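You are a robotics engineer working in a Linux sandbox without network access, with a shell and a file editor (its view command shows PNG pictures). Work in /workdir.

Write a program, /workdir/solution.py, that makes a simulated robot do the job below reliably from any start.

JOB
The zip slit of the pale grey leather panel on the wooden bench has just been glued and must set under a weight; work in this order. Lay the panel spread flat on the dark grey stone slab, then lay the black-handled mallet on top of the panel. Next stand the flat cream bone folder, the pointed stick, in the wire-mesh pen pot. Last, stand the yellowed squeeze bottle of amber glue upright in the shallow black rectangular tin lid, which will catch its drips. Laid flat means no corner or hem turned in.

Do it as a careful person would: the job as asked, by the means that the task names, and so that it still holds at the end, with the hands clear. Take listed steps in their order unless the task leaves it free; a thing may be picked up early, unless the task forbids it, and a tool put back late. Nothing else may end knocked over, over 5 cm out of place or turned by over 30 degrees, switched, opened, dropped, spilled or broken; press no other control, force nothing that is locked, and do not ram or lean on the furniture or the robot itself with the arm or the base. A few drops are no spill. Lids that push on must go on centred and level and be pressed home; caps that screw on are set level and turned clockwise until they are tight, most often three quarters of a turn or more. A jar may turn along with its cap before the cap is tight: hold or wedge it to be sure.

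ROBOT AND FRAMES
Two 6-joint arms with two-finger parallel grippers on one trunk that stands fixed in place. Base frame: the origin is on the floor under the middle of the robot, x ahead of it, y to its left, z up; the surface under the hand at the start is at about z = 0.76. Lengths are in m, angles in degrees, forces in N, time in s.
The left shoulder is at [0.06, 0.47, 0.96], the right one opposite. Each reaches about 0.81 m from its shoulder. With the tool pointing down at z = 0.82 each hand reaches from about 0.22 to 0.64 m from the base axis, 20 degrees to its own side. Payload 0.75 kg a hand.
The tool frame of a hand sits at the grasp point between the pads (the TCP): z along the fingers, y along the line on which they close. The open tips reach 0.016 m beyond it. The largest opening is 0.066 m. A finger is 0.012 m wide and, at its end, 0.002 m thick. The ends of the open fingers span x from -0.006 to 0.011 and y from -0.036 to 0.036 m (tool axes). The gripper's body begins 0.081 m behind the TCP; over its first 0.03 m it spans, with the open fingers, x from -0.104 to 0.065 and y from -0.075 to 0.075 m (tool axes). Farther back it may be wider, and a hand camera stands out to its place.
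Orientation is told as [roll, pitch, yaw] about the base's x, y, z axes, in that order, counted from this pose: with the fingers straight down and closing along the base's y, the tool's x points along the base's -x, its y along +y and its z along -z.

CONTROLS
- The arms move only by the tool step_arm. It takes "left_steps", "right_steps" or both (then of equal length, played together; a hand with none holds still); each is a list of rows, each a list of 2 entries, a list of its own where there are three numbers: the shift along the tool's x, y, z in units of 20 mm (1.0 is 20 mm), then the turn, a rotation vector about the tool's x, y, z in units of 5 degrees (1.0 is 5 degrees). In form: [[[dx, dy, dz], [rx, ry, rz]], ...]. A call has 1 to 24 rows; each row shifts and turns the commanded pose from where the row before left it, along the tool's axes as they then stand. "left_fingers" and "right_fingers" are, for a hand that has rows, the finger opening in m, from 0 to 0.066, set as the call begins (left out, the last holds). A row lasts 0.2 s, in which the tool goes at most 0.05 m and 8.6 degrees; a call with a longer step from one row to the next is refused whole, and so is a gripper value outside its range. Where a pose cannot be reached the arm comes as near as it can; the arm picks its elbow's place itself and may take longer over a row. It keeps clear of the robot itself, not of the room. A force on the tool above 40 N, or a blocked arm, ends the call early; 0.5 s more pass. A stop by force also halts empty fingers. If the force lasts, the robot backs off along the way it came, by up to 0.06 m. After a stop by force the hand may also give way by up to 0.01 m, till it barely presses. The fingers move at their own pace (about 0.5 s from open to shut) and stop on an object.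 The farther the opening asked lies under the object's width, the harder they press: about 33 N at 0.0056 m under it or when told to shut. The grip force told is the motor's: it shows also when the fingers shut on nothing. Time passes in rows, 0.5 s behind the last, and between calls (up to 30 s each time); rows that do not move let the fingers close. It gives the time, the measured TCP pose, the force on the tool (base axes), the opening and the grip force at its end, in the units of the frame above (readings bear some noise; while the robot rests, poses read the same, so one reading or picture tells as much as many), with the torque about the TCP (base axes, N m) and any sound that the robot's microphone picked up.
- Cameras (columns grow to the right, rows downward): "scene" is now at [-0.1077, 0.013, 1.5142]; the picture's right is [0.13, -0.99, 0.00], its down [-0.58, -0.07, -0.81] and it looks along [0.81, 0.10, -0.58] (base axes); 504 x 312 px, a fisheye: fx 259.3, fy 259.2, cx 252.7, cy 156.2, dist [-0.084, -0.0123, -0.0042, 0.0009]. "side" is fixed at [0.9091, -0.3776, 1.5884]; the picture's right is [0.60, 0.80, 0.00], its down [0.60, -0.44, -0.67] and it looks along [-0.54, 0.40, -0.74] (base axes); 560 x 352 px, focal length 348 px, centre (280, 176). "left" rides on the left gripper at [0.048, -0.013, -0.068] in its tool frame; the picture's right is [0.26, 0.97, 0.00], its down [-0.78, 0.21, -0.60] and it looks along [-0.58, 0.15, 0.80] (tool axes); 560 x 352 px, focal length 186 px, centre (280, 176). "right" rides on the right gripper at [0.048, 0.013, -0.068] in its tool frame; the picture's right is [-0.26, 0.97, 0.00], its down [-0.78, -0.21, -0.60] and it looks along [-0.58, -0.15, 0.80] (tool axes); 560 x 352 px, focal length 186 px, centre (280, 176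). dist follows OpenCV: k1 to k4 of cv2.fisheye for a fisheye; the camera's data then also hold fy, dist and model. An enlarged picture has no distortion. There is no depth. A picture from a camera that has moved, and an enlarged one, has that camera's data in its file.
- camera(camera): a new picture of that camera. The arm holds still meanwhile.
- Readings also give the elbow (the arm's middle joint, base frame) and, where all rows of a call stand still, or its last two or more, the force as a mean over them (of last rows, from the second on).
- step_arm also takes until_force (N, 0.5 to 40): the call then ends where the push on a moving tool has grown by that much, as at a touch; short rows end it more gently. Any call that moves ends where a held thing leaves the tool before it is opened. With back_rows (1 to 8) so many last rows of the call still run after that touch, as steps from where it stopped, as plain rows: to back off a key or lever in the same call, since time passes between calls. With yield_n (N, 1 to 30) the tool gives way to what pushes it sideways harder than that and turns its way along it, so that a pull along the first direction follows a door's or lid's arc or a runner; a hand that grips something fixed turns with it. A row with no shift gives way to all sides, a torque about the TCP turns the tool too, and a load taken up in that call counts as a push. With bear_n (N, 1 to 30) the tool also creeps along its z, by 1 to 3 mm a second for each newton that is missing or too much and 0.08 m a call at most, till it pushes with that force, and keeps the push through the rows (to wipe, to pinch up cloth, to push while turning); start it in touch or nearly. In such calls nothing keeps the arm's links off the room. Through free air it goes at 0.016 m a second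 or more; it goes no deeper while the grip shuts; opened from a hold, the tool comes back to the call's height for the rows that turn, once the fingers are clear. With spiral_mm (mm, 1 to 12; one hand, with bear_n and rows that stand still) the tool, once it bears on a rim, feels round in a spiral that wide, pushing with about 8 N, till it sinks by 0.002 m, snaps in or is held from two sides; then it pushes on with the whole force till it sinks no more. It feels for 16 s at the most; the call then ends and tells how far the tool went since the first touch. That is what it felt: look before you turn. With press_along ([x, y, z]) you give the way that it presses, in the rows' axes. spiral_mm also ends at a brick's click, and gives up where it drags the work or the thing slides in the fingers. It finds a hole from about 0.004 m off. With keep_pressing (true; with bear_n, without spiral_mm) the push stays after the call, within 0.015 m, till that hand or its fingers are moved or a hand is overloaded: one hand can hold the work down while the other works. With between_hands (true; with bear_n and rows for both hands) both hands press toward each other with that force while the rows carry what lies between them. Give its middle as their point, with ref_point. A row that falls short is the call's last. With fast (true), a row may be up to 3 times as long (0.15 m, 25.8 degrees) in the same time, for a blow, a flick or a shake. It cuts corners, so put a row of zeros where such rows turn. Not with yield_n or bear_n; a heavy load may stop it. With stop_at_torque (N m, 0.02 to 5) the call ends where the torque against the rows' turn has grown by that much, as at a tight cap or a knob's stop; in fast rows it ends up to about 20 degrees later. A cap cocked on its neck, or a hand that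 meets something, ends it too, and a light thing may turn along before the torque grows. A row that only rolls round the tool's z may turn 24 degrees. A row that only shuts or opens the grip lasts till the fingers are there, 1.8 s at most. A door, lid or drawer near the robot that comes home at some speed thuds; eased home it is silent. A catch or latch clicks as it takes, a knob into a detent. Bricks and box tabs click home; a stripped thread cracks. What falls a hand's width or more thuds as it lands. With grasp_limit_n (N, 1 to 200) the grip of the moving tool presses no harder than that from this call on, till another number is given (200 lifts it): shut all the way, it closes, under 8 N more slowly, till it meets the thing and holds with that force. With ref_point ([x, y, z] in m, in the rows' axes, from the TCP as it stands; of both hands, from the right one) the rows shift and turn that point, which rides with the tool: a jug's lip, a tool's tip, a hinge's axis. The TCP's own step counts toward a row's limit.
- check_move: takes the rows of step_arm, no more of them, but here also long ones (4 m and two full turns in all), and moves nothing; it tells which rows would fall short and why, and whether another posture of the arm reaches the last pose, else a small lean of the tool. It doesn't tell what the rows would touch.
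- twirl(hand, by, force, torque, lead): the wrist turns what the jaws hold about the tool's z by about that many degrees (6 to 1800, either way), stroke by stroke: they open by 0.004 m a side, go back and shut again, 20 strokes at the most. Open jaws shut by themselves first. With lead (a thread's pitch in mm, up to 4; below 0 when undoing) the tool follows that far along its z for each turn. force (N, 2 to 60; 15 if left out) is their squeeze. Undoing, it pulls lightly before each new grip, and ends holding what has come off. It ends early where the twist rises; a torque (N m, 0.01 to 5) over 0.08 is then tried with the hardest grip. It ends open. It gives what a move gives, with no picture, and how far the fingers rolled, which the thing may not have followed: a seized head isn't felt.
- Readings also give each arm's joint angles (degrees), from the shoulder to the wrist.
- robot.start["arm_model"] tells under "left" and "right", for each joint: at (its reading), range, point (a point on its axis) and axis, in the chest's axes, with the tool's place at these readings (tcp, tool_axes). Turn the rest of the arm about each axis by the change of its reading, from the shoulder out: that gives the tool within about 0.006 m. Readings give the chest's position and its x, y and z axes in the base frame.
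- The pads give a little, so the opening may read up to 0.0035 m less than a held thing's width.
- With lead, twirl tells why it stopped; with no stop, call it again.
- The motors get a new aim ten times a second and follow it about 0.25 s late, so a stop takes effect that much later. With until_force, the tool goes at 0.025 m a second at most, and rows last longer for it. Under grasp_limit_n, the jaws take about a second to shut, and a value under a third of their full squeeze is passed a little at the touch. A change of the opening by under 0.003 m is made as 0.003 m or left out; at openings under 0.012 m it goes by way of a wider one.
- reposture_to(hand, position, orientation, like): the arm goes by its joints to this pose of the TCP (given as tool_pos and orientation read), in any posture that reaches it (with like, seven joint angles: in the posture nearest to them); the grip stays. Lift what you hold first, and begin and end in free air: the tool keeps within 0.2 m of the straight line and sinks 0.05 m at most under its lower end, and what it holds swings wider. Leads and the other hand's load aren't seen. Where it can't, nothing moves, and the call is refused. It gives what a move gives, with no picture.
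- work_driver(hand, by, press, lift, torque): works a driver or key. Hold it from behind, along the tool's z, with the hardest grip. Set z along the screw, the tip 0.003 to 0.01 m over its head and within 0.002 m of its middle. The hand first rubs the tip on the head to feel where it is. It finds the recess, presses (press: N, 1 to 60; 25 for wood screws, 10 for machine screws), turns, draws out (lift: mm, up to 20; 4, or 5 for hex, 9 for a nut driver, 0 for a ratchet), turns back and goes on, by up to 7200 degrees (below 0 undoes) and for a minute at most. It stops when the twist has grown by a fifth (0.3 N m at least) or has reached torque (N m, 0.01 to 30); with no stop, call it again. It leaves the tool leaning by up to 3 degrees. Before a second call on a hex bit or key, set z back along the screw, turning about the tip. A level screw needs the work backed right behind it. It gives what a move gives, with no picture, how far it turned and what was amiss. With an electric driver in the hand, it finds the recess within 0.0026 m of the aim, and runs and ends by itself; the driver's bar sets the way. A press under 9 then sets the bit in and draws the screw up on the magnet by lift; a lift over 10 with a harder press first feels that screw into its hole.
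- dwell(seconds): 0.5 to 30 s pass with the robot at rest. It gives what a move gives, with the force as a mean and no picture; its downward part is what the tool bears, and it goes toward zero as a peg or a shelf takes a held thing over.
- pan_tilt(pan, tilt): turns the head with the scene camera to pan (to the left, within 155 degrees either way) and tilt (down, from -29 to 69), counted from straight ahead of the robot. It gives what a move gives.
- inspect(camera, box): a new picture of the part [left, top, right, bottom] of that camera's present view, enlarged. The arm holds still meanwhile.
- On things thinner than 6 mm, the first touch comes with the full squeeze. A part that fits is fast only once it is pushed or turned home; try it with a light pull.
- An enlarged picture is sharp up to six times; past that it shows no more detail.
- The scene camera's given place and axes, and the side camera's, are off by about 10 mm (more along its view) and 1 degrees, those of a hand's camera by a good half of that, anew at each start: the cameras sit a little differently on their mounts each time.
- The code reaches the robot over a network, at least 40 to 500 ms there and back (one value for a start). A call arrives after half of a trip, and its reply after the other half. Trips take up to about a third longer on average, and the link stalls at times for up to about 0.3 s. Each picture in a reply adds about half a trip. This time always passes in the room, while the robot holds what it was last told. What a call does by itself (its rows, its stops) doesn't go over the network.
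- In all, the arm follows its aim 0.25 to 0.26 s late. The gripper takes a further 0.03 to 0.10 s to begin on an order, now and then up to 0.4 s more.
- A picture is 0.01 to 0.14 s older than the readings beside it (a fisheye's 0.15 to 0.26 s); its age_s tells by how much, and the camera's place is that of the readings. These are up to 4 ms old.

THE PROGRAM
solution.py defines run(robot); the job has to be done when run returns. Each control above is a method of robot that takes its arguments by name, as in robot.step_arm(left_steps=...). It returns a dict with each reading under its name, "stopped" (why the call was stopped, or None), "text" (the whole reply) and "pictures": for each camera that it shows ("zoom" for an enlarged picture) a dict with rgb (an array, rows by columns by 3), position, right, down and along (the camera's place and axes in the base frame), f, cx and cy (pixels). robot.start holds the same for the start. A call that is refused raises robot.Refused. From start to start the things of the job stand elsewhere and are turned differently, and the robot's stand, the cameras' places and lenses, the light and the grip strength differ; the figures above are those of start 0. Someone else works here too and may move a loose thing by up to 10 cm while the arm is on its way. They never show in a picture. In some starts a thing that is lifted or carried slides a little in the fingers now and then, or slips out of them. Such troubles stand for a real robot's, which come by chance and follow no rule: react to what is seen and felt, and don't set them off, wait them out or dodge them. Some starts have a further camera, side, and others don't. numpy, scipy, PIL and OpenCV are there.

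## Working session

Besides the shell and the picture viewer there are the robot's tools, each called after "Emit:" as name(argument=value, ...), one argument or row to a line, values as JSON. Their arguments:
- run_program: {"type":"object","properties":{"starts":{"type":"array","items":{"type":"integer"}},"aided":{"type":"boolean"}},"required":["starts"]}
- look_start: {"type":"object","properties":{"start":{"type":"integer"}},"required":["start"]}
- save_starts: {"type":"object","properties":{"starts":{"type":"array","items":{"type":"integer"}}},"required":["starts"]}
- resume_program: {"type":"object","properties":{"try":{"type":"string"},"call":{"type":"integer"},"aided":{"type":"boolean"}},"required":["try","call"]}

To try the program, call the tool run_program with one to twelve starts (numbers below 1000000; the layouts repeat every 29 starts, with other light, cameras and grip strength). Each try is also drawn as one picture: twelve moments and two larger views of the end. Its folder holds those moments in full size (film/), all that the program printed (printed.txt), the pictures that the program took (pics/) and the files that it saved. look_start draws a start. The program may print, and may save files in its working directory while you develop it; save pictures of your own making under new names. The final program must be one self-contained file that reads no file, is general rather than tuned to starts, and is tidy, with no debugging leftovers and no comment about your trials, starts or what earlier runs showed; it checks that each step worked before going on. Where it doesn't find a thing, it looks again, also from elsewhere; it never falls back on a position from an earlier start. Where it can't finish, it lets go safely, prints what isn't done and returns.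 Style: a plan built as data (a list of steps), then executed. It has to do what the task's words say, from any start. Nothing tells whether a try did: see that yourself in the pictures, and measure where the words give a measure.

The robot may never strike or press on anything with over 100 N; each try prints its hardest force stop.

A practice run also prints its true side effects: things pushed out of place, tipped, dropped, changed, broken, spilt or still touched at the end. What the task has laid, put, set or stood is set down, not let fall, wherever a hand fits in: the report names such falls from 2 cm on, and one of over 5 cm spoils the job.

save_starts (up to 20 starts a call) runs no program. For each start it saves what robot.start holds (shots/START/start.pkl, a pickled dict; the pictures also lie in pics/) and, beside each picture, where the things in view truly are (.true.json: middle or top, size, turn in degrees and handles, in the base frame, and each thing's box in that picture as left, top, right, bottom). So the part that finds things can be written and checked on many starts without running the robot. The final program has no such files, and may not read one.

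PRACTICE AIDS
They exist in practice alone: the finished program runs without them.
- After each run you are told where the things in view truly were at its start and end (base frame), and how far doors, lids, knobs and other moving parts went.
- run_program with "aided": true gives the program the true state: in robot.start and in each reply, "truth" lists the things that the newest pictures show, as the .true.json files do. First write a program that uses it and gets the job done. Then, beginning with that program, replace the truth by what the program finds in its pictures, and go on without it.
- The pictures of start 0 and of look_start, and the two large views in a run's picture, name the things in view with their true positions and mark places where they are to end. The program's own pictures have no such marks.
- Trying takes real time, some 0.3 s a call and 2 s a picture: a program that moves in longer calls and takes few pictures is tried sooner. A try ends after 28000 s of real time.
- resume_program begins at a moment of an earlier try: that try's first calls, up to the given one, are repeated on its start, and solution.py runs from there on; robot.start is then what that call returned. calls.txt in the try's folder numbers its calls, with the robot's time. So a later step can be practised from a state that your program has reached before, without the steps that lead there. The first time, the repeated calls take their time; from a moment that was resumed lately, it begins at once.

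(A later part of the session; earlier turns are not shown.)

```bash
cd /workdir && sed -n 620,1180p solution.py
```

```text
            match = match_grain(view, reference)
            if match:
                sightings.append((index, view, match[0], head.pose.inverse().apply(match[1])))
    move_both(arms, [rest_pose(arm) for arm in arms])
    for index, arm in enumerate(arms):
        if sum(first(sighting) == index for sighting in sightings) < 3:
            raise Failed(f"the {arm.side} hand's camera shows too little of the bench's grain")

    spread = vec(10, 10, 15, 1, 1, 1, *[2, 1, 1, 4, 1.5, 4, 5, 5, 5, 0.6, 0.6, 0.6] * 2)

    def misfit(errors):
        head_error, *others = errors.reshape(5, 6)
        parts = [errors / spread]
        for index, view, rays, head_rays in sightings:
            tool = arms[index].linkage.forward(view.joints + others[2 * index])
            camera = tool * nudged(view.mount, others[2 * index + 1])
            apart = (hit_plane(camera, rays, BENCH_Z)
                     - hit_plane(nudged(head.told, head_error), head_rays, BENCH_Z))
            parts.append(1000 * apart[:, :2].ravel())
        return np.concatenate(parts)

    fit = least_squares(misfit, np.zeros(30), x_scale=spread)
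    fit = least_squares(misfit, fit.x, x_scale=spread, loss="soft_l1")
    eyes.head_error, *others = fit.x.reshape(5, 6)
    for index, arm in enumerate(arms):
        arm.offsets, arm.mount_error = others[2 * index:2 * index + 2]


# ---------------------------------------------------------------- shapes of the things

# Ranges of lightness, warmth and green tint, as logarithms counted from those of the wood
ANY = ((-9, 9), (-9, 9), (-9, 9))
GREY = ((-1.3, 0.05), (-0.7, -0.35), (-0.2, 0.0))
PALE = ((-0.05, 0.5), (-0.8, -0.5), (-0.2, 0.0))
BLACK = ((-3, -0.45), (-0.8, -0.25), (-0.25, 0.03))
CREAM = ((-0.6, 0.5), (-0.48, -0.22), (-0.15, 0.02))
YELLOWED = ((-0.6, 0.3), (-0.48, -0.08), (-0.12, 0.1))
AMBER = ((-1.6, -0.6), (-0.05, 0.8), (-0.08, 0.1))


def likeness(colours, ranges):
    """1 for colours within the ranges, falling to 0 outside them."""
    ranges = np.asarray(ranges, np.float32)
    beyond = np.maximum(ranges[..., 0] - colours, colours - ranges[..., 1])
    return np.clip(1 - (beyond / np.float32([0.3, 0.15, 0.08])).max(axis=-1), 0, 1)


def rounded(half_x, half_y, radius):
    """Corners of a rectangle with rounded corners."""
    angles = np.radians(np.arange(7.5, 360, 15))
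    ring = np.column_stack([np.cos(angles), np.sin(angles)])
    return np.sign(ring) * (half_x - radius, half_y - radius) + radius * ring


def prism(outline, low, high):
    return np.array([(x, y, z) for x, y in outline for z in (low, high)])


def turned(profile, axis=2):
    """Corners of a round body; the profile lists places along its axis with their radii."""
    corners = [(x, y, place) for place, r in profile for x, y in rounded(r, r, r)]
    return np.roll(corners, axis + 1, axis=1)


class Piece:
    """A convex part of a thing, from corners in mm."""

    def __init__(self, corners, colour, opaque=True):
        self.corners, self.colour, self.opaque = corners / 1000, colour, opaque
        faces = np.unique(ConvexHull(self.corners).equations.round(5), axis=0)
        self.normals, self.depths = faces[:, :3], faces[:, 3]

    def distance(self, points):
        return (points @ self.normals.T + self.depths).max(axis=-1)

    def hides(self, points, eye):
        outside = points @ self.normals.T + self.depths + 0.0002
        rate = (eye - points) @ self.normals.T + 1e-12
        enter = np.where(rate < 0, -outside / rate, 0).max(axis=1)
        return enter < np.where(rate > 0, -outside / rate, 1).min(axis=1)

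    def outline(self, eye, spacing):
        """Points along the silhouette as seen from eye, and their outward normals."""
        middle = self.corners.mean(axis=0)
        ahead = unit(middle - eye)
        across = unit(np.cross(ahead, (0.1, 0.99, 0.01)))
        local = (self.corners - eye) @ np.column_stack([across, np.cross(ahead, across), ahead])
        hull = cv2.convexHull(np.float32(1000 * local[:, :2] / local[:, 2:]), returnPoints=False)
        ring = self.corners[hull.ravel()]
        sides = np.roll(ring, -1, axis=0) - ring
        normals = np.cross(sides, ring - eye) / np.linalg.norm(ring - eye, axis=1)[:, None]
        lengths = np.linalg.norm(normals, axis=1) + 1e-12
        normals *= (np.sign(np.sum(normals * (ring - middle), axis=1)) / lengths)[:, None]
        ends = np.cumsum(lengths)
        marks = np.arange(spacing / 2, ends[-1], spacing)
        side = np.searchsorted(ends, marks)
        shares = 1 - (ends[side] - marks) / lengths[side]
        return ring[side] + shares[:, None] * sides[side], normals[side]


class Thing:
    """A thing's shape, with the origin under its middle and x along it.

    The search for it starts from the colour of its first piece. It looks the same again after
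    a turn by period degrees.
    """

    def __init__(self, name, period, *pieces):
        self.name, self.period, self.pieces = name, period, pieces
        self.corners = np.vstack([piece.corners for piece in pieces])
        self.middle = (self.corners.min(axis=0) + self.corners.max(axis=0)) / 2
        self.radius = np.linalg.norm(self.corners - self.middle, axis=1).max()
        self.skin = np.vstack([self.outline(Pose([0, 0, 0]), eye, 0.012)[0] for eye in np.eye(3)])

    def distance(self, pose, points):
        local = pose.inverse().apply(points)
        return np.min([piece.distance(local) for piece in self.pieces], axis=0)

    def hides(self, pose, points, eye, even_faintly=True):
        points, eye = pose.inverse().apply(points), pose.inverse().apply(eye)
        return np.any([piece.hides(points, eye) for piece in self.pieces
                       if piece.opaque or even_faintly], axis=0)

    def outline(self, pose, eye, spacing):
        """Points on the edges seen from eye, their outward normals and the colours inside."""
        parts = [piece.outline(pose.inverse().apply(eye), spacing) for piece in self.pieces]
        colours = np.repeat([piece.colour for piece in self.pieces],
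                            [len(points) for points, _ in parts], axis=0)
        points, normals = (np.vstack(part) for part in zip(*parts))
        points, normals = pose.apply(points), normals @ pose.R.T
        shown = ~self.hides(pose, points, eye, even_faintly=False)
        return points[shown], normals[shown], colours[shown]


SLAB = Thing("slab", 90,
             Piece(prism(rounded(99, 99, 0), 28.5, 29.5), GREY),
             Piece(prism(rounded(99.5, 99.5, 0), 1, 28.5), GREY))
PANEL = Thing("panel", 360,
              Piece(prism(rounded(85, 5.5, 0) + (0, -31), 1.5, 2), BLACK),
              Piece(prism(rounded(104.5, 69.5, 25), 0, 2), PALE))
MALLET = Thing("mallet", 360,
               Piece(turned([(-124, 4.5), (-119, 8.5), (-55, 12.5), (-20, 10.5), (9.5, 9)], 0)
                     * (1, 1, 0.75) + (0, 0, 13), BLACK),
               Piece(turned([(5, 7), (100, 7)], 0) * (1, 1, 0.7) + (0, 0, 15), GREY),
               Piece(turned([(-42, 10), (-37, 15), (37, 15), (42, 10)], 1) + (109, 0, 16), ANY))
FOLDER = Thing("folder", 360,
               Piece(prism([(-74, -9), (-74, 9), (48, -10.5), (48, 10.5), (75, -1), (75, 1)], 3, 6),
                     CREAM))
POT = Thing("pen pot", 1,
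            Piece(turned([(0, 38.5), (6, 38.5)]), GREY),
            Piece(turned([(93, 40), (96, 40)]), GREY, opaque=False),
            Piece(turned([(0, 38.5), (96, 40)]), ANY, opaque=False))
BOTTLE = Thing("glue bottle", 1,
               Piece(turned([(103.5, 15.5), (118.5, 15.5)]), YELLOWED),
               Piece(turned([(118, 6), (171, 1.5)]), YELLOWED),
               Piece(turned([(0, 27.5), (4, 30.5), (12, 30.5)]), AMBER),
               Piece(turned([(0, 27.5), (4, 30.5), (82, 31), (93, 25), (105, 14)]), ANY))
LID = Thing("tin lid", 180,
            Piece(prism(rounded(55.5, 37.5, 3), 9, 9.5), BLACK),
            Piece(prism(rounded(56, 38, 3), 0, 9), BLACK))
THINGS = (SLAB, PANEL, POT, BOTTLE, LID, MALLET, FOLDER)
BASE_PLATE = Piece(prism(rounded(182, 700, 0), 700, 834), ANY)

SLAB_TOP = BENCH_Z + 0.03
FLOOR_THICKNESS = 0.004
PANEL_THICKNESS = 0.002
MALLET_BALANCE = vec(0.06, 0, 0.015)
MALLET_HEAD = vec(0.109, 0, 0.016)
SLIT_SIDE = -0.031
PINCH_SPOT = vec(0.085, 0.012, PANEL_THICKNESS)
FOLDER_HALF = 0.0745

# Places along the long things, and how far their undersides are off level ground there (mm)
UNDERSIDES = {MALLET: [(-119, 4), (-55, 0), (10, 3), (15, 8), (95, 8), (105, 0), (110, 0)],
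              FOLDER: [(-70, 0), (70, 0)]}


# ---------------------------------------------------------------- finding things in pictures

# How far (mm) and by how much (degrees) a thing may be off its guessed pose, in its own axes
RESTING = vec(20, 20, 0.01, 0.01, 0.01, 10)
TILTED = vec(10, 10, 2, 8, 8, 0.01)
HELD = {MALLET: vec(4, 1, 1, 3, 3, 0.7), FOLDER: vec(4, 0.5, 0.5, 1, 3, 0.5),
        BOTTLE: vec(1, 1, 3, 3, 3, 1)}


def in_sight(view, points, others):
    """Which of the points neither the robot nor the other things hide."""
    shown = view.shows(points) & ~BASE_PLATE.hides(points, view.pose.p)
    for thing, pose in others.items():
        shown &= ~thing.hides(pose, points, view.pose.p)
    return shown


def best_match(thing, views, poses, shifts, slack):
    """The score and the pose at which the outline fits best, of all poses with all shifts."""
    matches = []
    for pose in poses:
        scores = []
        for view in views:
            points, normals, colours = thing.outline(pose, view.pose.p, thing.radius / 9)
            inner, outer = (view.colours_at(shifts[:, None] + points + side * normals)
                            for side in (-slack, slack))
            contrast = np.linalg.norm(inner - outer, axis=-1)
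            score = likeness(inner, colours) * (1 - 0.4 * likeness(outer, colours))
            scores.append(score * contrast / (contrast + 0.1) * view.shows(points))
        totals = np.hstack(scores).mean(axis=1)
        matches.append((totals.max(), pose.shifted(shifts[totals.argmax()])))
    return max(matches, key=first)


def guesses(thing, view, area):
    """Scored poses at which a thing may rest within an area of the Grid."""
    stride = 4
    anchor = thing.pieces[0].corners.mean(axis=0)
    cells = np.dstack(np.meshgrid(*(np.arange(0, n, stride) for n in Grid.SHAPE[::-1])))
    places = Grid.places(cells, BENCH_Z + anchor[2])
    likely = likeness(view.colours_at(places), thing.pieces[0].colour) > 0.7
    count, labels = cv2.connectedComponents(np.uint8(likely & area[::stride, ::stride]))
    found = []
    for label in range(1, count):
        spots = places[labels == label]
        if len(spots) < 12:
            continue
        middle = spots.mean(axis=0)
        poses = [Pose(middle - R @ anchor, R) for R in map(rot_z, range(0, thing.period, 5))]
        found.append(best_match(thing, [view], poses, spots - middle, 0.004))
    return found


def nearest_edges(view, points, normals, colours, reach):
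    """How far along each normal the likeliest edge lies, and how clear it is (0 to 1)."""
    step = 0.0005
    offsets = np.arange(-reach - 0.003, reach + 0.003 + step / 2, step)
    profiles = view.colours_at(points[:, None] + offsets[:, None] * normals[:, None])
    contrast = np.linalg.norm(gaussian_filter1d(profiles, 1.8, axis=1, order=1), axis=-1) * 6
    before, at, after = contrast[:, 5:-7], contrast[:, 6:-6], contrast[:, 7:-5]
    offsets = offsets[6:-6]
    clear = (at > before) * (at >= after) * at ** 2 / (at ** 2 + 0.07 ** 2)
    clear *= 0.3 + 0.7 * likeness(profiles[:, 2:-10], colours[:, None])
    merit = clear * (1 - 0.5 * likeness(profiles[:, 10:-2], colours[:, None]))
    best = np.arange(len(points)), (merit * (1 - 0.5 * (offsets / reach) ** 2)).argmax(axis=1)
    shift = np.clip(peak_shift(before[best], at[best], after[best]), -1, 1)
    return offsets[best[1]] + step * shift, clear[best]


def fit(thing, pose, views, spread, others, pivot=(0, 0, 0)):
    """The pose near a guess at which the thing's edges lie on those in the pictures.

    Also gives the share of the edges in sight that were found: NaN if too few are in sight.
    """
    error, pivot = np.zeros(6), Pose(pivot)
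    for reach in (0.007, 0.005, 0.003, 0.0025):
        current = nudged(pose * pivot, error) * pivot.inverse()
        parts, expected = [], 0
        for view in views:
            points, normals, colours = thing.outline(current, view.pose.p, 0.003)
            expected += len(points) / len(views)
            shown = in_sight(view, points, others)
            if shown.any():
                edge = points[shown], normals[shown]
                parts.append((*edge, *nearest_edges(view, *edge, colours[shown], reach)))
        if sum(len(part[0]) for part in parts) < 0.3 * expected:
            return pose, np.nan
        points, normals, offsets, clear = (np.concatenate(part) for part in zip(*parts))
        normals = normals @ current.R
        levers = (current * pivot).inverse().apply(points)
        slopes = np.hstack([normals, np.radians(1000) * np.cross(levers, normals)])
        change = np.zeros(6)
        for scale in np.geomspace(1000 * reach, 0.8, 6):
            weights = 0.2 * clear ** 2 / (1 + ((1000 * offsets - slopes @ change) / scale) ** 2)
            change = np.linalg.solve(slopes.T * weights @ slopes + np.diag(spread ** -2),
                                     slopes.T * weights @ (1000 * offsets) - error * spread ** -2)
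        error += change
    return nudged(pose * pivot, error) * pivot.inverse(), float(np.mean(clear > 0.4))


# ---------------------------------------------------------------- keeping track of the things

LEVEL_AXES = np.eye(3)[:2]


def lattice(reach, step, *axes):
    """All shifts along these axes, in steps, out to reach either way."""
    marks = np.arange(-reach, reach + step / 2, step)
    return np.array(list(product(marks, repeat=len(axes)))) @ np.array(axes)


def turned_about(pose, point, turn):
    pivot = Pose(point, rot_about(turn))
    return pivot * pose.shifted(-pivot.p)


def level(place, yaw):
    return Pose(place, rot_z(yaw))


def leaning_folder(yaw, lean, gap=0.0):
    """The folder in the pot's axes: its point on the floor, its face this far off the rim."""
    foot = 0.092 * np.tan(np.radians(lean)) - 0.033 + gap
    return (level([0, 0, 0], yaw) * Pose([foot, 0, FLOOR_THICKNESS], rot_y(90 - lean))
            * Pose([-FOLDER_HALF, 0, -0.0035]))


class Draped(Thing):
    """The panel's shape, bent to follow the heights that a function gives."""

    def __init__(self, heights):
        self.heights = heights
        super().__init__(PANEL.name, PANEL.period, *PANEL.pieces)

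    def outline(self, pose, eye, spacing):
        points, normals, colours = PANEL.outline(pose, eye, spacing)
        points[:, 2] += self.heights(points) - pose.p[2]
        return points, normals, colours


class Scene:
    """Where the things were last seen, and what share of their edges was found (their support)."""

    def __init__(self, arms, eyes):
        self.arms, self.eyes = arms, eyes
        self.poses, self.support = {}, {}
        self.top_view = self.bench = None

    def __getitem__(self, thing):
        if thing not in self.poses:
            raise Failed(f"the {thing.name} was not found")
        return self.poses[thing]

    def without(self, *things):
        return {thing: pose for thing, pose in self.poses.items() if thing not in things}

    def inset(self, thing, point):
        """How far a point lies inside a thing's outline, seen from above."""
        if thing not in self.poses:
            return np.full(np.shape(point)[:-1], -np.inf)
        piece = thing.pieces[-1]
        walls = abs(piece.normals[:, 2]) < 0.5
        local = self[thing].inverse().apply(point) * (1, 1, 0)
        return -(local @ piece.normals[walls].T + piece.depths[walls]).max(axis=-1)

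    def ground(self, thing, points):
        """The height of what would bear a thing at these points."""
        heights = BENCH_Z + 0 * points[..., 0]
        if thing in (MALLET, FOLDER, BOTTLE):
            heights += (SLAB_TOP - BENCH_Z) * (self.inset(SLAB, points) > 0)
            in_lid = self.inset(LID, points) > 0
            heights += (FLOOR_THICKNESS if thing is BOTTLE else LID.corners[:, 2].max()) * in_lid
            heights += PANEL_THICKNESS * (self.inset(PANEL, points) > 0)
        return heights

    def drape(self, points):
        """The height at these points of a panel that hangs over the slab's edge."""
        beyond = -self.inset(SLAB, points)
        return SLAB_TOP - np.interp(beyond, (0.005, 0.03, 0.075, 0.1), (0, 0.007, 0.026, 0.03))

    def settled(self, thing, place, yaw):
        """The pose in which a thing comes to rest here, level or propped up on an edge."""
        pose = level(place, yaw)
        if thing is PANEL and self.inset(SLAB, pose.apply(PANEL.skin)).max() > 0.004:
            ends = pose.apply([PINCH_SPOT, PINCH_SPOT * (-1, 1, 1)])
            return pose.at_height(self.drape(ends).max())
        if thing not in UNDERSIDES:
            return pose.at_height(self.ground(thing, pose.p))
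        marks, gaps = np.transpose(UNDERSIDES[thing]) / 1000
        along = np.arange(marks[0], marks[-1] + 0.001, 0.001)
        needed = self.ground(thing, pose.p + along[:, None] * pose.R[:, 0])
        slopes = np.linspace(-0.4, 0.4, 81)
        heights = np.max(needed - np.interp(along, marks, gaps) - np.outer(slopes, along), axis=1)
        balance = MALLET_BALANCE[0] if thing is MALLET else 0
        best = np.argmin(heights + slopes * balance)
        return pose.at_height(heights[best]) * Pose([0, 0, 0], rot_y(-bearing([1, slopes[best]])))

    def keep(self, thing, pose, support):
        """Notes a fitted pose if the pictures bear it out. Gives None if they can't tell."""
        if np.isnan(support):
            return None
        before = self.support[thing] if thing in self.poses else 1
        uncovered = 0.8 if thing is SLAB else 1
        found = bool(support > uncovered * np.clip(0.78 * before, 0.5, 0.64))
        if found:
            self.poses[thing], self.support[thing] = pose, support
        return found

    def locate(self, thing, guess, views):
        """Looks for a resting thing near a guessed pose."""
        others = self.without(thing)
        ray, yaw = views[0].pose.p - guess.p, bearing(guess.R[:, 0])
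        height = self.settled(thing, guess.p, yaw).p[2]
        place = guess.p + ray / ray[2] * (height - guess.p[2])
        poses = [self.settled(thing, place, yaw + turn)
                 for turn in (0, -2.5, 2.5, -5, 5, -8, 8)[:thing.period]]
        shape = Draped(self.drape) if thing is PANEL and height > BENCH_Z else thing
        _, guess = best_match(shape, views, poses, lattice(0.012, 0.002, *LEVEL_AXES), 0.002)
        pose, support = fit(shape, guess, views, RESTING, others)
        if thing is BOTTLE and support < 0.9 and self.meets_an_edge(pose):
            poses = [turned_about(pose, pose.p + 0.05 * UP, tilt * heading(way)).shifted(0.005 * UP)
                     for tilt in (5, 10, 15, 20) for way in range(0, 360, 30)]
            _, guess = best_match(thing, views, poses, lattice(0.016, 0.002, *LEVEL_AXES), 0.002)
            tilted = fit(thing, guess, views, TILTED, others)
            if tilted[1] > support + 0.08:
                pose, support = tilted
        return self.keep(thing, pose, support)

    def meets_an_edge(self, bottle):
        return any(abs(self.inset(thing, bottle.p)) < 0.034 for thing in (LID, SLAB))

    def locate_in_pot(self, expected):
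        """Looks for the folder leaning in the pen pot: a smooth cream stripe across the mesh."""
        stances = product(range(0, 360, 5), range(7, 37, 4), range(-12, 13, 6))
        poses = [self[POT] * leaning_folder(yaw, lean) * Pose([0, side / 1000, 0])
                 for yaw, lean, side in stances]
        line = np.linspace((-0.065, 0, 0.004), (-0.005, 0, 0.004), 61)
        colours = self.top_view.colours_at(np.array([pose.apply(line) for pose in poses]))
        smooth = np.linalg.norm(colours[:, 2:] - colours[:, :-2], axis=-1) < 0.03
        scores = np.mean(smooth & (likeness(colours[:, 1:-1], CREAM) > 0.5), axis=1)
        if scores.max() > (0.45 if expected else 0.68):
            self.poses[FOLDER], self.support[FOLDER] = poses[scores.argmax()], 0

    def folder_is_in_pot(self):
        if FOLDER not in self.poses:
            return False
        foot, top = sorted(self[FOLDER].apply([[-FOLDER_HALF, 0, 0], [FOLDER_HALF, 0, 0]]),
                           key=lambda end: end[2])
        return self.inset(POT, foot) > -0.012 and foot[2] < BENCH_Z + 0.02 < top[2] - 0.08

    def locate_folded(self):
        """Takes the largest broad pale patch near the slab for a panel that is out of shape."""
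        places = self[SLAB].p + lattice(0.3, 0.002, *LEVEL_AXES).reshape(301, 301, 3)
        places[..., 2] = self.drape(places)
        pale = np.uint8(likeness(self.top_view.colours_at(places), PALE) > 0.9)
        broad = cv2.morphologyEx(cv2.medianBlur(pale, 9), cv2.MORPH_OPEN,
                                 cv2.getStructuringElement(cv2.MORPH_ELLIPSE, (23, 23)))
        count, labels = cv2.connectedComponents(broad)
        if count > 1:
            spots = max((places[labels == label] for label in range(1, count)), key=len)
            middle = spots.mean(axis=0)
            along = np.linalg.eigh(np.cov(spots[:, :2].T))[1][:, 1]
            pose = level(middle, bearing(along)) * Pose([0, -PINCH_SPOT[1], 0])
            self.poses[PANEL], self.support[PANEL] = pose.at_height(spots[:, 2].max()), 0

    def face_shows_all_round(self):
        """Whether the panel's face is seen all along its rim, with no corner or hem turned in."""
        rim, normals = PANEL.pieces[-1].outline(9 * UP, 0.004)
        points = self[PANEL].apply(rim - 0.01 * normals)
        colours = self.top_view.colours_at(points[None])[0]
        odd = np.linalg.norm(colours - np.median(colours, axis=0), axis=1) > 0.3
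        odd &= in_sight(self.top_view, points, self.without(PANEL))
        return self.support[PANEL] > 0 and np.convolve(np.tile(odd, 2), np.ones(10)).max() < 8

    def has_room(self, thing, pose):
        """Whether a thing could be at this pose without lying inside one of the others."""
        points = pose.apply(thing.skin)
        return all(np.mean(other.distance(place, points) < -0.004) < 0.15
                   for other, place in self.without(thing).items())

    def try_end_for_end(self, view):
        """Turns the folder's pose about if that fits the picture better."""
        pose, support = self[FOLDER], self.support[FOLDER]
        self.locate(FOLDER, pose * level([-0.008, 0, 0], 180), [view])
        if self.support[FOLDER] < support:
            self.poses[FOLDER], self.support[FOLDER] = pose, support

    def search(self, thing, view, area):
        found = guesses(thing, view, area)
        if thing is LID and BOTTLE in self.poses:
            under = [level(self[BOTTLE].p, yaw).at_height(BENCH_Z) for yaw in range(0, 180, 5)]
            found.append(best_match(LID, [view], under, lattice(0.024, 0.004, *LEVEL_AXES), 0.004))
        for score, guess in sorted(found, key=first, reverse=True)[:3]:
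            if score > 0.43 and self.locate(thing, guess, [view]):
                if thing is FOLDER:
                    self.try_end_for_end(view)
                if self.has_room(thing, self[thing]):
                    return True
                del self.poses[thing]
        return False

    def survey(self, held=None):
        """Looks over the whole bench. A thing that an arm hides is taken to be where it was."""
        self.top_view = Grid.mosaic(self.eyes.survey())
        wood = cv2.erode(np.uint8(bare_wood(self.top_view.rgb)), np.ones((9, 9), np.uint8))
        self.bench = cv2.fillConvexPoly(wood * 0, cv2.convexHull(cv2.findNonZero(wood)), 1) > 0
        self.bench &= Grid.within(vec(0.25, -0.1, 0), 0.7)
        was_in_pot = self.folder_is_in_pot()
        for thing, pose in self.without(held).items():
            if held and self.stays(thing, [self.top_view], 0.7):
                continue
            doubtful = pose.R[2, 2] < 0.9 or not self.support[thing]
            if doubtful or self.locate(thing, pose, [self.top_view]) is False:
                del self.poses[thing]
        for thing in THINGS:
            if thing is FOLDER and thing not in self.poses and POT in self.poses:
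                self.locate_in_pot(was_in_pot)
            if thing not in self.poses:
                self.search(thing, self.top_view, self.bench)
            if thing is PANEL and thing not in self.poses and SLAB in self.poses:
                self.locate_folded()

    def views_of(self, thing, pose, arm):
        return [self.eyes.head(pose.apply(thing.middle), thing.radius + 0.04), self.eyes.hand(arm)]

    def confirm(self, thing, arm):
        """The thing's pose, from a fresh look with the head and a hand."""
        pose, fitted = self[thing], self.support[thing] > 0
        if fitted and self.locate(thing, pose, self.views_of(thing, pose, arm)) is False:
            raise Moved(f"the {thing.name} is no longer where it was")
        return self[thing]

    def stays(self, thing, views, share):
        """Whether a thing keeps this share of its support where it was last seen, or is hidden."""
        _, support = fit(thing, self[thing], views, RESTING / 100, self.without(thing))
        return np.isnan(support) or support >= share * self.support[thing]

    def has_stayed(self, thing, arm):
        return self.stays(thing, self.views_of(thing, self[thing], arm), 0.5)

    def grip_seen(self, thing, arm, grip):
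        """The tool's pose on the thing that it holds, as the cameras show it now."""
        tool, others = arm.pose, self.without(thing)
        guess, pads = tool * grip.inverse(), grip.backed(-PAD_DEPTH).p
        views = self.views_of(thing, guess, arm)
        pose, support = fit(thing, guess, views, HELD[thing], others, pads)
        if support < 0.85:
            poses = [turned_about(guess, guess.apply(pads), angle * tool.R[:, 1])
                     for angle in range(-42, 43, 3)]
            shifts = lattice(0.03, 0.002, guess.R[:, 2 if thing is BOTTLE else 0])
            slid = fit(thing, best_match(thing, views, poses, shifts, 0.003)[1], views, HELD[thing],
                       others, pads)
            if slid[1] > support + 0.1:
                pose, support = slid
        return pose.inverse() * tool if support > 0.6 else grip


# ---------------------------------------------------------------- planning

APPROACH = 0.05
LIFT = 0.03
HOIST_REACH = 0.62
RISE_COST = 800


def as_balls(points):
    return np.pad(points, ((0, 0), (0, 1)))


def clearance(balls, obstacles):
    """The narrowest gap between these balls and the things or the robot's base."""
    middles, radii = balls[:, :3], balls[:, 3]
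    gaps = [np.min(BASE_PLATE.distance(middles) - radii)]
    for thing, pose in obstacles.items():
        near = np.linalg.norm(middles - pose.apply(thing.middle), axis=1) < thing.radius + 0.1
        if near.any():
            gaps.append(np.min(thing.distance(pose, middles[near]) - radii[near]))
    return min(gaps)


def awkwardness(arm, pose, opening, obstacles):
    """The cost of gripping or letting go at this pose; infinite where it can't be done."""
    stops = pose, pose.backed(APPROACH / 2), pose.backed(APPROACH), pose.shifted(1.5 * LIFT * UP)
    leeway = min(map(arm.leeway, stops)) if arm.leeway(pose) > 1 else 0
```

```bash
cd /workdir && sed -n 1180,1750p solution.py
```

```text
    leeway = min(map(arm.leeway, stops)) if arm.leeway(pose) > 1 else 0
    if leeway < 1:
        return np.inf
    balls = np.vstack([arm.balls(stop, opening) for stop in stops])
    body = balls[balls[:, 3] > 0.015]
    gap = min(clearance(balls, obstacles), np.min(body[:, 2] - body[:, 3]) - BENCH_Z)
    if gap < 0.002:
        return np.inf
    stretch = max(STRETCHED - arm.linkage.inverse(pose)[2], 0)
    misses = sum(np.all(np.less(pose.gap(miss), (0.03, 10))) for miss in arm.misses)
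    return (2000 * max(0.02 - gap, 0) + max(22 - leeway, 0) ** 2 / 8 + stretch + stretch ** 2 / 15
            + 100 * misses)


def holds_on(arms, source, grips, opening, obstacles):
    """(cost, arm, grip) for each grip that an arm can take on a thing that lies at source."""
    holds = [(cost + awkwardness(arm, source * grip, opening, obstacles), arm, grip)
             for arm, (cost, grip) in product(arms, grips)]
    return [hold for hold in holds if first(hold) < np.inf]


def placings(holds, source, targets, opening, obstacles):
    """Yields (cost, arm, grip, target) for these costed holds on a thing, the cheapest first."""
    queue = []
    for (cost, arm, grip), (extra, target) in product(holds, targets):
        heappush(queue, (cost + extra, len(queue), False, arm, grip, target))
    while queue:
        cost, order, complete, arm, grip, target = heappop(queue)
        if complete:
            yield cost, arm, grip, target
            continue
        cost += awkwardness(arm, target * grip, opening, obstacles)
        if cost < np.inf:
            turns = arm.linkage.inverse(target * grip) - arm.linkage.inverse(source * grip)
            cost += 0.15 * abs(turns).sum()
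            heappush(queue, (cost, order, True, arm, grip, target))


def raised(arm, pose, height):
    """The pose at this height at least, drawn in toward the shoulder as far as the reach asks."""
    pose = pose.at_height(max(pose.p[2], height))
    inward = heading(bearing(arm.linkage.shoulder - pose.p))
    tries = (pose.shifted(distance * inward) for distance in np.arange(0, 0.2, 0.01))
    return next((pose for pose in tries if arm.leeway(pose) > 1), pose)


def chained(legs):
    return None if None in legs else [pose for leg in legs for pose in leg]


def empty_route(arm, start, goal, obstacles):
    """Poses that take an empty hand over the top of everything."""
    routes = []
    for height in (0.99, 1.04, 0.94):
        up, over = raised(arm, start, height), raised(arm, goal, height)
        for across in (arm.line, arm.swing):
            poses = chained([arm.line(start, up) or arm.swing(start, up), across(up, over),
                             arm.line(over, goal)])
            if poses:
                gap = clearance(np.vstack([arm.balls(pose, 0.04) for pose in poses]), obstacles)
                routes.append((len(poses) + 3000 * max(0.025 - gap, 0), poses))
    if not routes:
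        raise Failed(f"the {arm.side} hand has no way to {goal.p.round(2)}")
    return min(routes, key=first)[1]


def loaded_balls(arm, pose, thing, grip):
    return np.vstack([arm.balls(pose, 0.02), as_balls((pose * grip.inverse()).apply(thing.skin))])


def crossings(arm, start, goal, may_tip):
    """Yields ways from start to goal: straight, curved, and turning only early or only late."""
    aside = heading(bearing(goal.p - start.p) + 90)
    for bulge in (0, 0.05, -0.05, 0.1, -0.1):
        yield arm.line(start, goal, 0.02, 5, bulge * aside)
    if may_tip:
        yield arm.swing(start, goal, 0.02, 5)
    for bulge, axes in product((0, 0.07, -0.07, 0.14, -0.14), (start.R, goal.R)):
        via = Pose((start.p + goal.p) / 2 + bulge * aside, axes)
        yield chained([arm.line(start, via, 0.02, 5), arm.line(via, goal, 0.02, 5)])


def loaded_route(arm, start, goal, thing, grip, obstacles, most_rise):
    """Poses that carry a thing as low as is clear, or None. Only the folder may tip on the way."""
    def gap_at(pose):
        balls = loaded_balls(arm, pose, thing, grip)
        return min(clearance(balls, obstacles), np.min(balls[:, 2] - balls[:, 3]) - BENCH_Z + 0.008)

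    wanted = min(0.028, gap_at(start), gap_at(goal)) - 0.003
    low, high = sorted([start.p[2], goal.p[2]])
    for height in np.arange(low, high + most_rise, 0.02):
        up, over = raised(arm, start, height), raised(arm, goal, height)
        for way in filter(None, crossings(arm, up, over, thing is FOLDER)):
            poses = chained([arm.line(start, up, 0.02), way, arm.line(over, goal, 0.02)])
            if poses and all(gap_at(pose) > wanted for pose in poses):
                return poses
    return None


Move = namedtuple("Move", "arm grip target route")


def best_move(scene, thing, holds, source, targets, hover):
    """How a thing that is held up at source best gets over one of the costed targets, or None."""
    obstacles = scene.without(thing, PANEL)
    options = placings(holds, source, targets, SNUG[thing], obstacles)
    lowest, best = np.inf, None
    for cost, arm, grip, target in islice(options, 25):
        if cost > lowest - 5:
            break
        start, goal = source * grip, (target * grip).shifted(hover * UP)
        most_rise = min((lowest - cost) / RISE_COST, 0.25)
        route = loaded_route(arm, start, goal, thing, grip, obstacles, most_rise)
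        if route:
            rise = max(pose.p[2] for pose in route) - max(start.p[2], goal.p[2])
            lowest, best = cost + RISE_COST * rise, Move(arm, grip, target, route)
    return best


def grip_at(point, yaw, pitch, roll=0):
    """A tool pose that has this point between the middles of the pads.

    The fingers lean toward the bearing yaw by pitch and sideways by roll. Both ways round.
    """
    axes = rot_z(yaw) @ rot_x(roll) @ rot_y(-pitch) @ FINGERS_DOWN
    return [Pose(point, axes @ rot_z(flip)).backed(PAD_DEPTH) for flip in (0, 180)]


def tip_height(grip, opening):
    """The height of the lowest corner of the open fingertips."""
    half = opening / 2 + 0.002
    return grip.apply(list(product((-0.006, 0.006), (-half, half), [TIP_REACH])))[:, 2].min()


def standoff(thing, grip):
    """How far back from its grip a hand that leans sideways must be to open clear of the ground."""
    return min(tip_height(grip, OPENING[thing]), 0) / grip.R[2, 2]


def low_grips(point, opening, height, pitches, rolls=(0,)):
    """Costed grips across a lying thing, with the fingertips at least this high over its ground."""
    return [(abs(pitch) + 1.5 * abs(roll),
             grip.backed(min(tip_height(grip, opening) - height, 0) / grip.R[2, 2]))
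            for pitch in pitches for roll in rolls for grip in grip_at(point, 0, pitch, roll)]


TOUCH_PITCHES = (0, -12, 12, -24, 24)

# The fingers' opening on the way in, where they are deepest, and as told for a full squeeze
OPENING = {PANEL: 0.04, MALLET: 0.03, FOLDER: 0.034, BOTTLE: 0.056}
SNUG = {**OPENING, MALLET: 0.019}
SHUT = {MALLET: 0.0, FOLDER: 0.0, BOTTLE: 0.022}
GRIPS = {
    MALLET: low_grips(MALLET_BALANCE, SNUG[MALLET], 0.002, range(-40, 41, 10), range(-40, 41, 8)),
    FOLDER: [(35 - pitch + 1000 * (along + 0.056), grip)
             for pitch in range(-35, 36, 7) for along in (-0.056, -0.04, 0, 0.035)
             for _, grip in low_grips([along, 0, 0.004], SNUG[FOLDER], 0.0005, [pitch])],
    BOTTLE: [(abs(pitch - 20) / 2, grip) for yaw in range(0, 360, 12)
             for pitch in (10, 22, 34, 46, 56, 64, 72, 80)
             for grip in grip_at([0, 0, 0.113], yaw, pitch)],
}


# ---------------------------------------------------------------- moving things

class Load:
    """A thing in a hand; grip is the tool's pose in the thing's axes."""

    def __init__(self, scene, arm, thing, grip):
        self.scene, self.arm, self.thing, self.grip = scene, arm, thing, grip
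        self.origin = scene[thing]

    def track(self):
        self.arm.check_hold(self.thing)
        self.scene.poses[self.thing] = self.arm.pose * self.grip.inverse()

    def look(self):
        """Sees how the thing now sits in the fingers."""
        self.track()
        self.grip = self.scene.grip_seen(self.thing, self.arm, self.grip)
        self.track()

    def draw_in(self):
        """Slides a heavy thing along the bench to where the shoulder can raise it."""
        arm, obstacles = self.arm, self.scene.without(self.thing)
        start = self.origin * self.grip
        inward = bearing(arm.linkage.shoulder - start.p)
        ends = [start]
        for turn in (0, -25, 25, -50, 50):
            end = start
            while arm.reach(end) > HOIST_REACH:
                end = end.shifted(0.005 * heading(inward + turn))
                balls = loaded_balls(arm, end, self.thing, self.grip)
                if arm.leeway(end) < 3 or clearance(balls, obstacles) < 0.02:
                    break
                ends.append(end)
        shift = min(ends, key=lambda end: max(arm.reach(end), HOIST_REACH)).p - start.p
        if shift.any():
            arm.play(rows_between(arm.pose, arm.pose.shifted(shift), np.linalg.norm(shift) / 0.004))
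            self.track()
            self.origin = self.scene[self.thing].at_height(self.origin.p[2])

    def lift(self):
        self.track()
        if self.thing is MALLET and self.origin.p[2] < BENCH_Z + 0.002:
            self.draw_in()
        for _ in range(2):
            self.arm.move((self.origin * self.grip).shifted(LIFT * UP), step=0.008)
        self.look()

    def carry(self, targets, hover):
        """Brings the thing over the best of these costed targets, and gives that one."""
        source = self.arm.pose * self.grip.inverse()
        move = best_move(self.scene, self.thing, [(0, self.arm, self.grip)], source, targets, hover)
        if not move:
            raise Failed(f"there is no clear way for the {self.thing.name}")
        self.arm.follow(move.route)
        self.track()
        return move.target

    def set_down(self, target):
        """Lowers the thing till it bears on its ground, and lets go."""
        self.look()
        arm, goal = self.arm, target * self.grip
        for height, step in ((0.016, 0.008), (0.006, 0.004), (-0.002, 0.002)):
            arm.move(goal.shifted(height * UP), step=step, turn=3)
        if arm.pose.p[2] > goal.p[2] + 0.002:
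            arm.move(goal, step=0.002)
        if standoff(self.thing, self.grip):
            arm.fingers(SNUG[self.thing])
            arm.move(goal.backed(standoff(self.thing, self.grip)))
        arm.fingers(OPENING[self.thing])
        self.scene.poses[self.thing] = target
        arm.move(goal.backed(APPROACH), step=0.015)


# x and y (to the hand's own side) of the places from which the hands look for what the head misses
LOOKOUTS = [(0.32, 0.3), (0.5, 0.3), (0.45, 0.08), (0.3, 0.08)]


class Job:
    """The arms, the cameras and what they have seen, with the moves that all steps share."""

    def __init__(self, robot):
        self.arms = [Arm(robot, side) for side in ("left", "right")]
        self.eyes = Eyes(robot, self.arms)
        self.scene = Scene(self.arms, self.eyes)
        self.troubles = (Failed, robot.Refused, cv2.error, ValueError)
        self.load = None

    def travel(self, arm, goal, opening=None):
        arm.follow(empty_route(arm, arm.pose, goal, self.scene.poses), opening=opening)

    def rest(self):
        for arm in self.arms:
            if arm.pose.gap(rest_pose(arm))[0] > 0.04:
                self.travel(arm, rest_pose(arm))

    def look(self, needed):
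        """Surveys the bench; what is needed and not seen is sought with the hands' cameras."""
        scene = self.scene
        scene.survey()
        for arm, (x, y) in product(self.arms, LOOKOUTS):
            missing = [thing for thing in needed if thing not in scene.poses]
            if missing:
                self.travel(arm, Pose([x, y * arm.sign, 1.0], FINGERS_DOWN), FULL_OPEN)
                view = self.eyes.hand(arm)
                for thing in missing:
                    scene.search(thing, view, scene.bench & Grid.within(view.pose.p, 0.4))
                self.rest()

    def get_ready(self):
        calibrate(self.arms, self.eyes)
        self.look(THINGS)

    def free_spots(self, thing, near):
        """Places of bare bench with room for a thing, the nearest first."""
        wood = cv2.medianBlur(np.uint8(bare_wood(self.scene.top_view.rgb)), 7)
        room = cv2.distanceTransform(wood, cv2.DIST_L2, 3) * Grid.CELL
        wanted = np.linalg.norm(thing.corners[:, :2], axis=1).max() + 0.02
        spots = Grid.places(30 * np.argwhere(room[::30, ::30] > wanted)[:, ::-1])
        return sorted(spots, key=lambda spot: np.linalg.norm(spot - near))

    def put_back(self):
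        """Sets down what a hand still holds: where it came from, or on a free spot nearby."""
        load, self.load = self.load, None
        if load and load.arm.holding:
            places = [load.origin] + [Pose(spot, load.origin.R)
                                      for spot in self.free_spots(load.thing, load.origin.p)[:20]]
            targets = [(1000 * load.origin.gap(place)[0], place)
                       for place in places if self.scene.has_room(load.thing, place)]
            load.set_down(load.carry(targets, LIFT))

    def let_go(self):
        """Lowers whatever is still held till it touches, and opens the hand."""
        for arm in self.arms:
            if arm.holding:
                arm.play(rows_between(arm.pose, arm.pose.at_height(BENCH_Z + 0.03)), until_force=25)
                arm.fingers(arm.opening + 0.02)

    def holds(self, thing, source):
        obstacles = self.scene.without(thing, PANEL)
        return holds_on(self.arms, source, GRIPS[thing], SNUG[thing], obstacles)

    def plan_move(self, thing, source, targets, hover):
        lifted = source.shifted(LIFT * UP)
        return best_move(self.scene, thing, self.holds(thing, source), lifted, targets, hover)

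    def plan_relay(self, thing, targets, hover):
        """A move to a free spot from which the thing can then be taken to a target."""
        source = self.scene[thing]
        spots = self.free_spots(thing, (source.p + targets[0][1].p) / 2)
        for spot in spots[:40] if self.holds(thing, source) else []:
            good = [yaw for yaw in range(0, thing.period, 30)
                    if self.plan_move(thing, level(spot, yaw), targets, hover)]
            stops = [(0, level(spot, yaw)) for yaw in range(0, 360, 15)
                     if yaw % thing.period in good]
            move = stops and self.plan_move(thing, source, stops, LIFT)
            if move:
                return move
        raise Failed(f"the {thing.name} is out of reach")

    def plan_touch(self, thing, spot, yaws, targets):
        """The arm, grip and target for moving a flat thing with both fingertips on it at a spot."""
        opening, source = OPENING[thing], self.scene[thing]
        grips = [(3 * cost, level(spot, yaw) * grip) for yaw in yaws
                 for cost, grip in low_grips([0, 0, 0], opening, 0, TOUCH_PITCHES)]
        obstacles = self.scene.without(thing, SLAB if thing is PANEL else PANEL)
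        holds = holds_on(self.arms, source, grips, opening, obstacles)
        for _, *move in placings(holds, source, targets, opening, obstacles):
            return move
        raise Failed(f"the {thing.name} is out of reach")

    def reach_for(self, arm, thing, grip, short):
        """Brings the open hand to its grip, watching on the way that the thing stays in place."""
        goal = (self.scene[thing] * grip).backed(APPROACH)
        route = empty_route(arm, arm.pose, goal, self.scene.poses)
        near = [pose for pose in route if pose.gap(goal)[0] < 0.13]
        for leg in route[:-len(near)], near[:len(near) // 2], near[len(near) // 2:]:
            arm.follow(leg, opening=OPENING[thing])
            self.scene.confirm(thing, arm)
        arm.move((self.scene[thing] * grip).backed(0.032), step=0.012)
        arm.move((self.scene.confirm(thing, arm) * grip).backed(0.012), step=0.012)
        goal = (self.scene[thing] * grip).backed(short)
        arm.move(goal.backed(0.004), step=0.004)
        for _ in range(3):
            arm.move(goal, step=0.002)
            if abs((goal.p - arm.pose.p) @ goal.R[:, 2]) < 0.0018 or arm.force[2] > 10:
                break

    def slide(self, thing, spot, yaws, targets):
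        """Slides a flat thing under two fingertips to the best of the costed targets."""
        arm, grip, target = self.plan_touch(thing, spot, yaws, targets)
        self.reach_for(arm, thing, grip, short=0.001)
        arm.press(12)
        arm.move((target * grip).at_height(arm.pose.p[2]), step=0.004, turn=2, bear_n=4)
        arm.move(arm.pose.backed(APPROACH), step=0.015)

    def pick_up(self, arm, thing, grip):
        self.reach_for(arm, thing, grip, short=standoff(thing, grip))
        if standoff(thing, grip):
            arm.fingers(SNUG[thing])
            arm.move(self.scene[thing] * grip, step=0.002)
        arm.fingers(SHUT[thing])
        if not arm.holding:
            arm.misses.append(self.scene[thing] * grip)
        self.load = Load(self.scene, arm, thing, grip)
        self.load.lift()
        return self.load

    def move_thing(self, thing, base, targets, hover=LIFT):
        """Takes a thing to the best of the targets, which are costed poses in the axes of base."""
        scene = self.scene

        def placed():
            return [(cost, scene[base] * target) for cost, target in targets]

        direct = self.plan_move(thing, scene[thing], placed(), hover)
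        move = direct or self.plan_relay(thing, placed(), hover)
        load = self.pick_up(move.arm, thing, move.grip)
        scene.survey(held=thing)
        if not direct:
            return load.set_down(load.carry([(0, move.target)], LIFT))
        target = load.carry(placed(), hover)
        if not scene.has_stayed(base, move.arm):
            load.carry([(0, load.origin)], LIFT)
            scene.survey(held=thing)
            target = load.carry(placed(), hover)
        return load.set_down(target)


# ---------------------------------------------------------------- the panel

# Height, distance still to go and length of a row, for each leg on which the panel is laid down
LAYING_LEGS = [(0.065, 0.12, 0.012), (0.035, 0.03, 0.012), (0.02, 0, 0.008), (0.004, 0, 0.008)]
UNFOLDING_LEGS = [(0.2, 0.12, 0.015), (0.16, 0.16, 0.015), (0.1, 0.1, 0.012), *LAYING_LEGS[1:]]


def panel_target(scene):
    """The middle of the slab, along the side of it that is nearest to the panel's own bearing."""
    yaw = bearing(scene[PANEL].R[:, 0])
    yaw += wrap(bearing(scene[SLAB].R[:, 0]) - yaw, 90)
    return level(scene[SLAB].p, yaw).at_height(SLAB_TOP)


def pull_panel_onto_slab(job):
    """Pinches up the end nearer the slab and draws it across, so that the rest trails flat."""
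    scene = job.scene
    slab = scene[SLAB].at_height(SLAB_TOP)
    end = np.sign(scene[PANEL].inverse().apply(slab.p)[0])
    spots = [PINCH_SPOT * (share * end, 1, 1) for share in (1, 1.1, 0.85, 0.7, 0.55)]
    spot = max(spots, key=lambda spot: min(abs(scene.inset(SLAB, scene[PANEL].apply(spot))), 0.016))
    course = bearing(slab.p - scene[PANEL].apply(-spot))
    targets = []
    for yaw, pitch, short in product(range(0, 360, 90), TOUCH_PITCHES, (0, 0.02, 0.04)):
        target = slab * level([0, 0, 0], yaw) * Pose([-end * short, 0, 0])
        swerve = abs(wrap(bearing(end * target.R[:, 0]) - course))
        targets.append((2 * swerve + abs(pitch) + 1000 * short,
                        turned_about(target, target.apply(spot), pitch * target.R[:, 1])))
    arm, grip, target = job.plan_touch(PANEL, spot, [0], targets)

    job.reach_for(arm, PANEL, grip, short=0.001)
    if not scene.has_stayed(SLAB, arm):
        raise Moved("the slab is no longer where it was")
    arm.press(22)
    arm.fingers(0.0)
    for _ in range(2):
        arm.move((scene[PANEL] * grip).at_height(SLAB_TOP + 0.09), step=0.012)
    goal, ahead = target * grip, heading(bearing(end * target.R[:, 0]))
    hang_free = scene.inset(SLAB, scene[PANEL].p) > 0 or not scene.support[PANEL]
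    for height, to_go, step in UNFOLDING_LEGS if hang_free else LAYING_LEGS:
        arm.check_hold(PANEL)
        arm.move(raised(arm, goal.shifted(height * UP - to_go * ahead), 0), step=step, turn=4)
    arm.fingers(OPENING[PANEL])
    smooth_crease(arm, goal)


def smooth_crease(arm, pinch):
    """Presses down the ridge that the pinch has left, with the shut fingertips."""
    arm.move(pinch.shifted(0.025 * UP), step=0.015)
    arm.fingers(0.004)
    arm.move(pinch.shifted(0.012 * UP), step=0.006)
    arm.move(pinch.shifted(0.001 * UP), step=0.003)
    arm.press(18)
    arm.move(pinch.backed(APPROACH), step=0.015)


def panel_is_on_slab(scene):
    open_out = mallet_is_on_panel(scene) or scene.face_shows_all_round()
    return open_out and scene.inset(SLAB, scene[PANEL].p) > 0.04


def centre_panel(job):
    job.slide(PANEL, PINCH_SPOT * (0, 1, 1), [0, 45, 90, 135], [(0, panel_target(job.scene))])


def panel_lies_flat(scene):
    distance, angle = scene[PANEL].gap(panel_target(scene))
    slack = 2 if mallet_is_on_panel(scene) else 1
    return distance < 0.012 * slack and angle < 8 * slack and panel_is_on_slab(scene)


# ---------------------------------------------------------------- mallet, folder and bottle

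def lay_mallet(job):
    """Lays the mallet across the panel with its head near the slit, its handle out of the way."""
    scene, targets = job.scene, []
    for yaw, back in product(range(0, 360, 10), (0.03, 0.05)):
        target = level([0, 0, PANEL_THICKNESS], yaw) * Pose([-back, 0, 0])
        if mallet_inset(scene, scene[PANEL] * target) < 0.018:
            continue
        off_slit = abs(target.apply(MALLET_HEAD)[1] - SLIT_SIDE)
        shadow = (scene[PANEL] * target).at_height(BENCH_Z).apply(MALLET.skin)
        crowding = sum(max(0.08 - thing.distance(pose, shadow).min(), 0)
                       for thing, pose in scene.without(MALLET, PANEL, SLAB).items())
        crowding += 6 * max(0.03 - BASE_PLATE.distance(shadow).min(), 0)
        cost = 500 * (off_slit + back) + 40 * target.R[1, 0] ** 4 + 2000 * crowding
        targets.append((cost, target))
    job.move_thing(MALLET, PANEL, targets)


def mallet_inset(scene, pose):
    """How far both the middle and the head of a mallet at this pose lie inside the panel's rim."""
    return scene.inset(PANEL, pose.apply([MALLET.middle, MALLET_HEAD])).min()


def mallet_is_on_panel(scene):
    return MALLET in scene.poses and mallet_inset(scene, scene[MALLET]) > 0.006


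def free_folder(job):
    """Slides a hemmed-in folder to where there is room for the fingers beside it."""
    source, obstacles, targets = job.scene[FOLDER], job.scene.without(FOLDER, PANEL), []

    def gap_after(shift):
        return clearance(as_balls(source.shifted(shift).apply(FOLDER.skin)), obstacles)

    for shift in lattice(0.06, 0.015, *LEVEL_AXES):
        if min(gap_after(shift / 2), gap_after(shift)) > min(gap_after(0), 0.01):
            costs = [cost for cost, _, _ in job.holds(FOLDER, source.shifted(shift))]
            if costs:
                targets.append((min(costs) + 500 * np.linalg.norm(shift), source.shifted(shift)))
    job.slide(FOLDER, FOLDER.corners[:, 2].max() * UP, [90], targets)


def stand_folder(job):
    if not job.holds(FOLDER, job.scene[FOLDER]):
        return free_folder(job)
    targets = [(6 * lean, leaning_folder(yaw, lean, gap=0.004).shifted(0.003 * UP))
               for yaw in range(0, 360, 15) for lean in (10, 14, 24)]
    return job.move_thing(FOLDER, POT, targets, hover=0.12)


def stand_bottle(job):
    targets = [(0, level([0, 0, FLOOR_THICKNESS], yaw)) for yaw in range(0, 360, 15)]
    job.move_thing(BOTTLE, LID, targets)


def bottle_is_in_lid(scene):
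    return scene.inset(LID, scene[BOTTLE].p) > 0.03


# ---------------------------------------------------------------- the plan

Step = namedtuple("Step", "what things do check")

PLAN = [
    Step("bring the panel onto the slab", (PANEL, SLAB), pull_panel_onto_slab, panel_is_on_slab),
    Step("spread the panel flat on the slab", (PANEL, SLAB), centre_panel, panel_lies_flat),
    Step("lay the mallet on the panel", (MALLET, PANEL), lay_mallet, mallet_is_on_panel),
    Step("stand the folder in the pen pot", (FOLDER, POT), stand_folder, Scene.folder_is_in_pot),
    Step("stand the glue bottle in the tin lid", (BOTTLE, LID), stand_bottle, bottle_is_in_lid),
]
ATTEMPTS = 8


def is_done(job, step):
    return all(thing in job.scene.poses for thing in step.things) and step.check(job.scene)


def attempt(job, what, action):
    """Whether an action ran to its end; a trouble that cut it short is printed."""
    try:
        action(job)
    except job.troubles as trouble:
        print(f"While trying to {what}: {trouble}.")
        return False
    return True


def carry_out(job, step):
    """Tries a step till a look with empty hands shows it done."""
    for _ in range(ATTEMPTS):
        if is_done(job, step):
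            break
        for action in step.do, Job.put_back, Job.let_go, Job.rest:
            attempt(job, step.what, action)
        attempt(job, step.what, lambda job: job.look(step.things))
    return is_done(job, step)


def run(robot):
    job = Job(robot)
    if any(attempt(job, "get ready", Job.get_ready) for _ in range(2)):
        for step in PLAN:
            if not carry_out(job, step):
                break
    left = [step.what for step in PLAN if not is_done(job, step)]
    print("Not done: " + "; ".join(left) + "." if left else "The job is done.")
```

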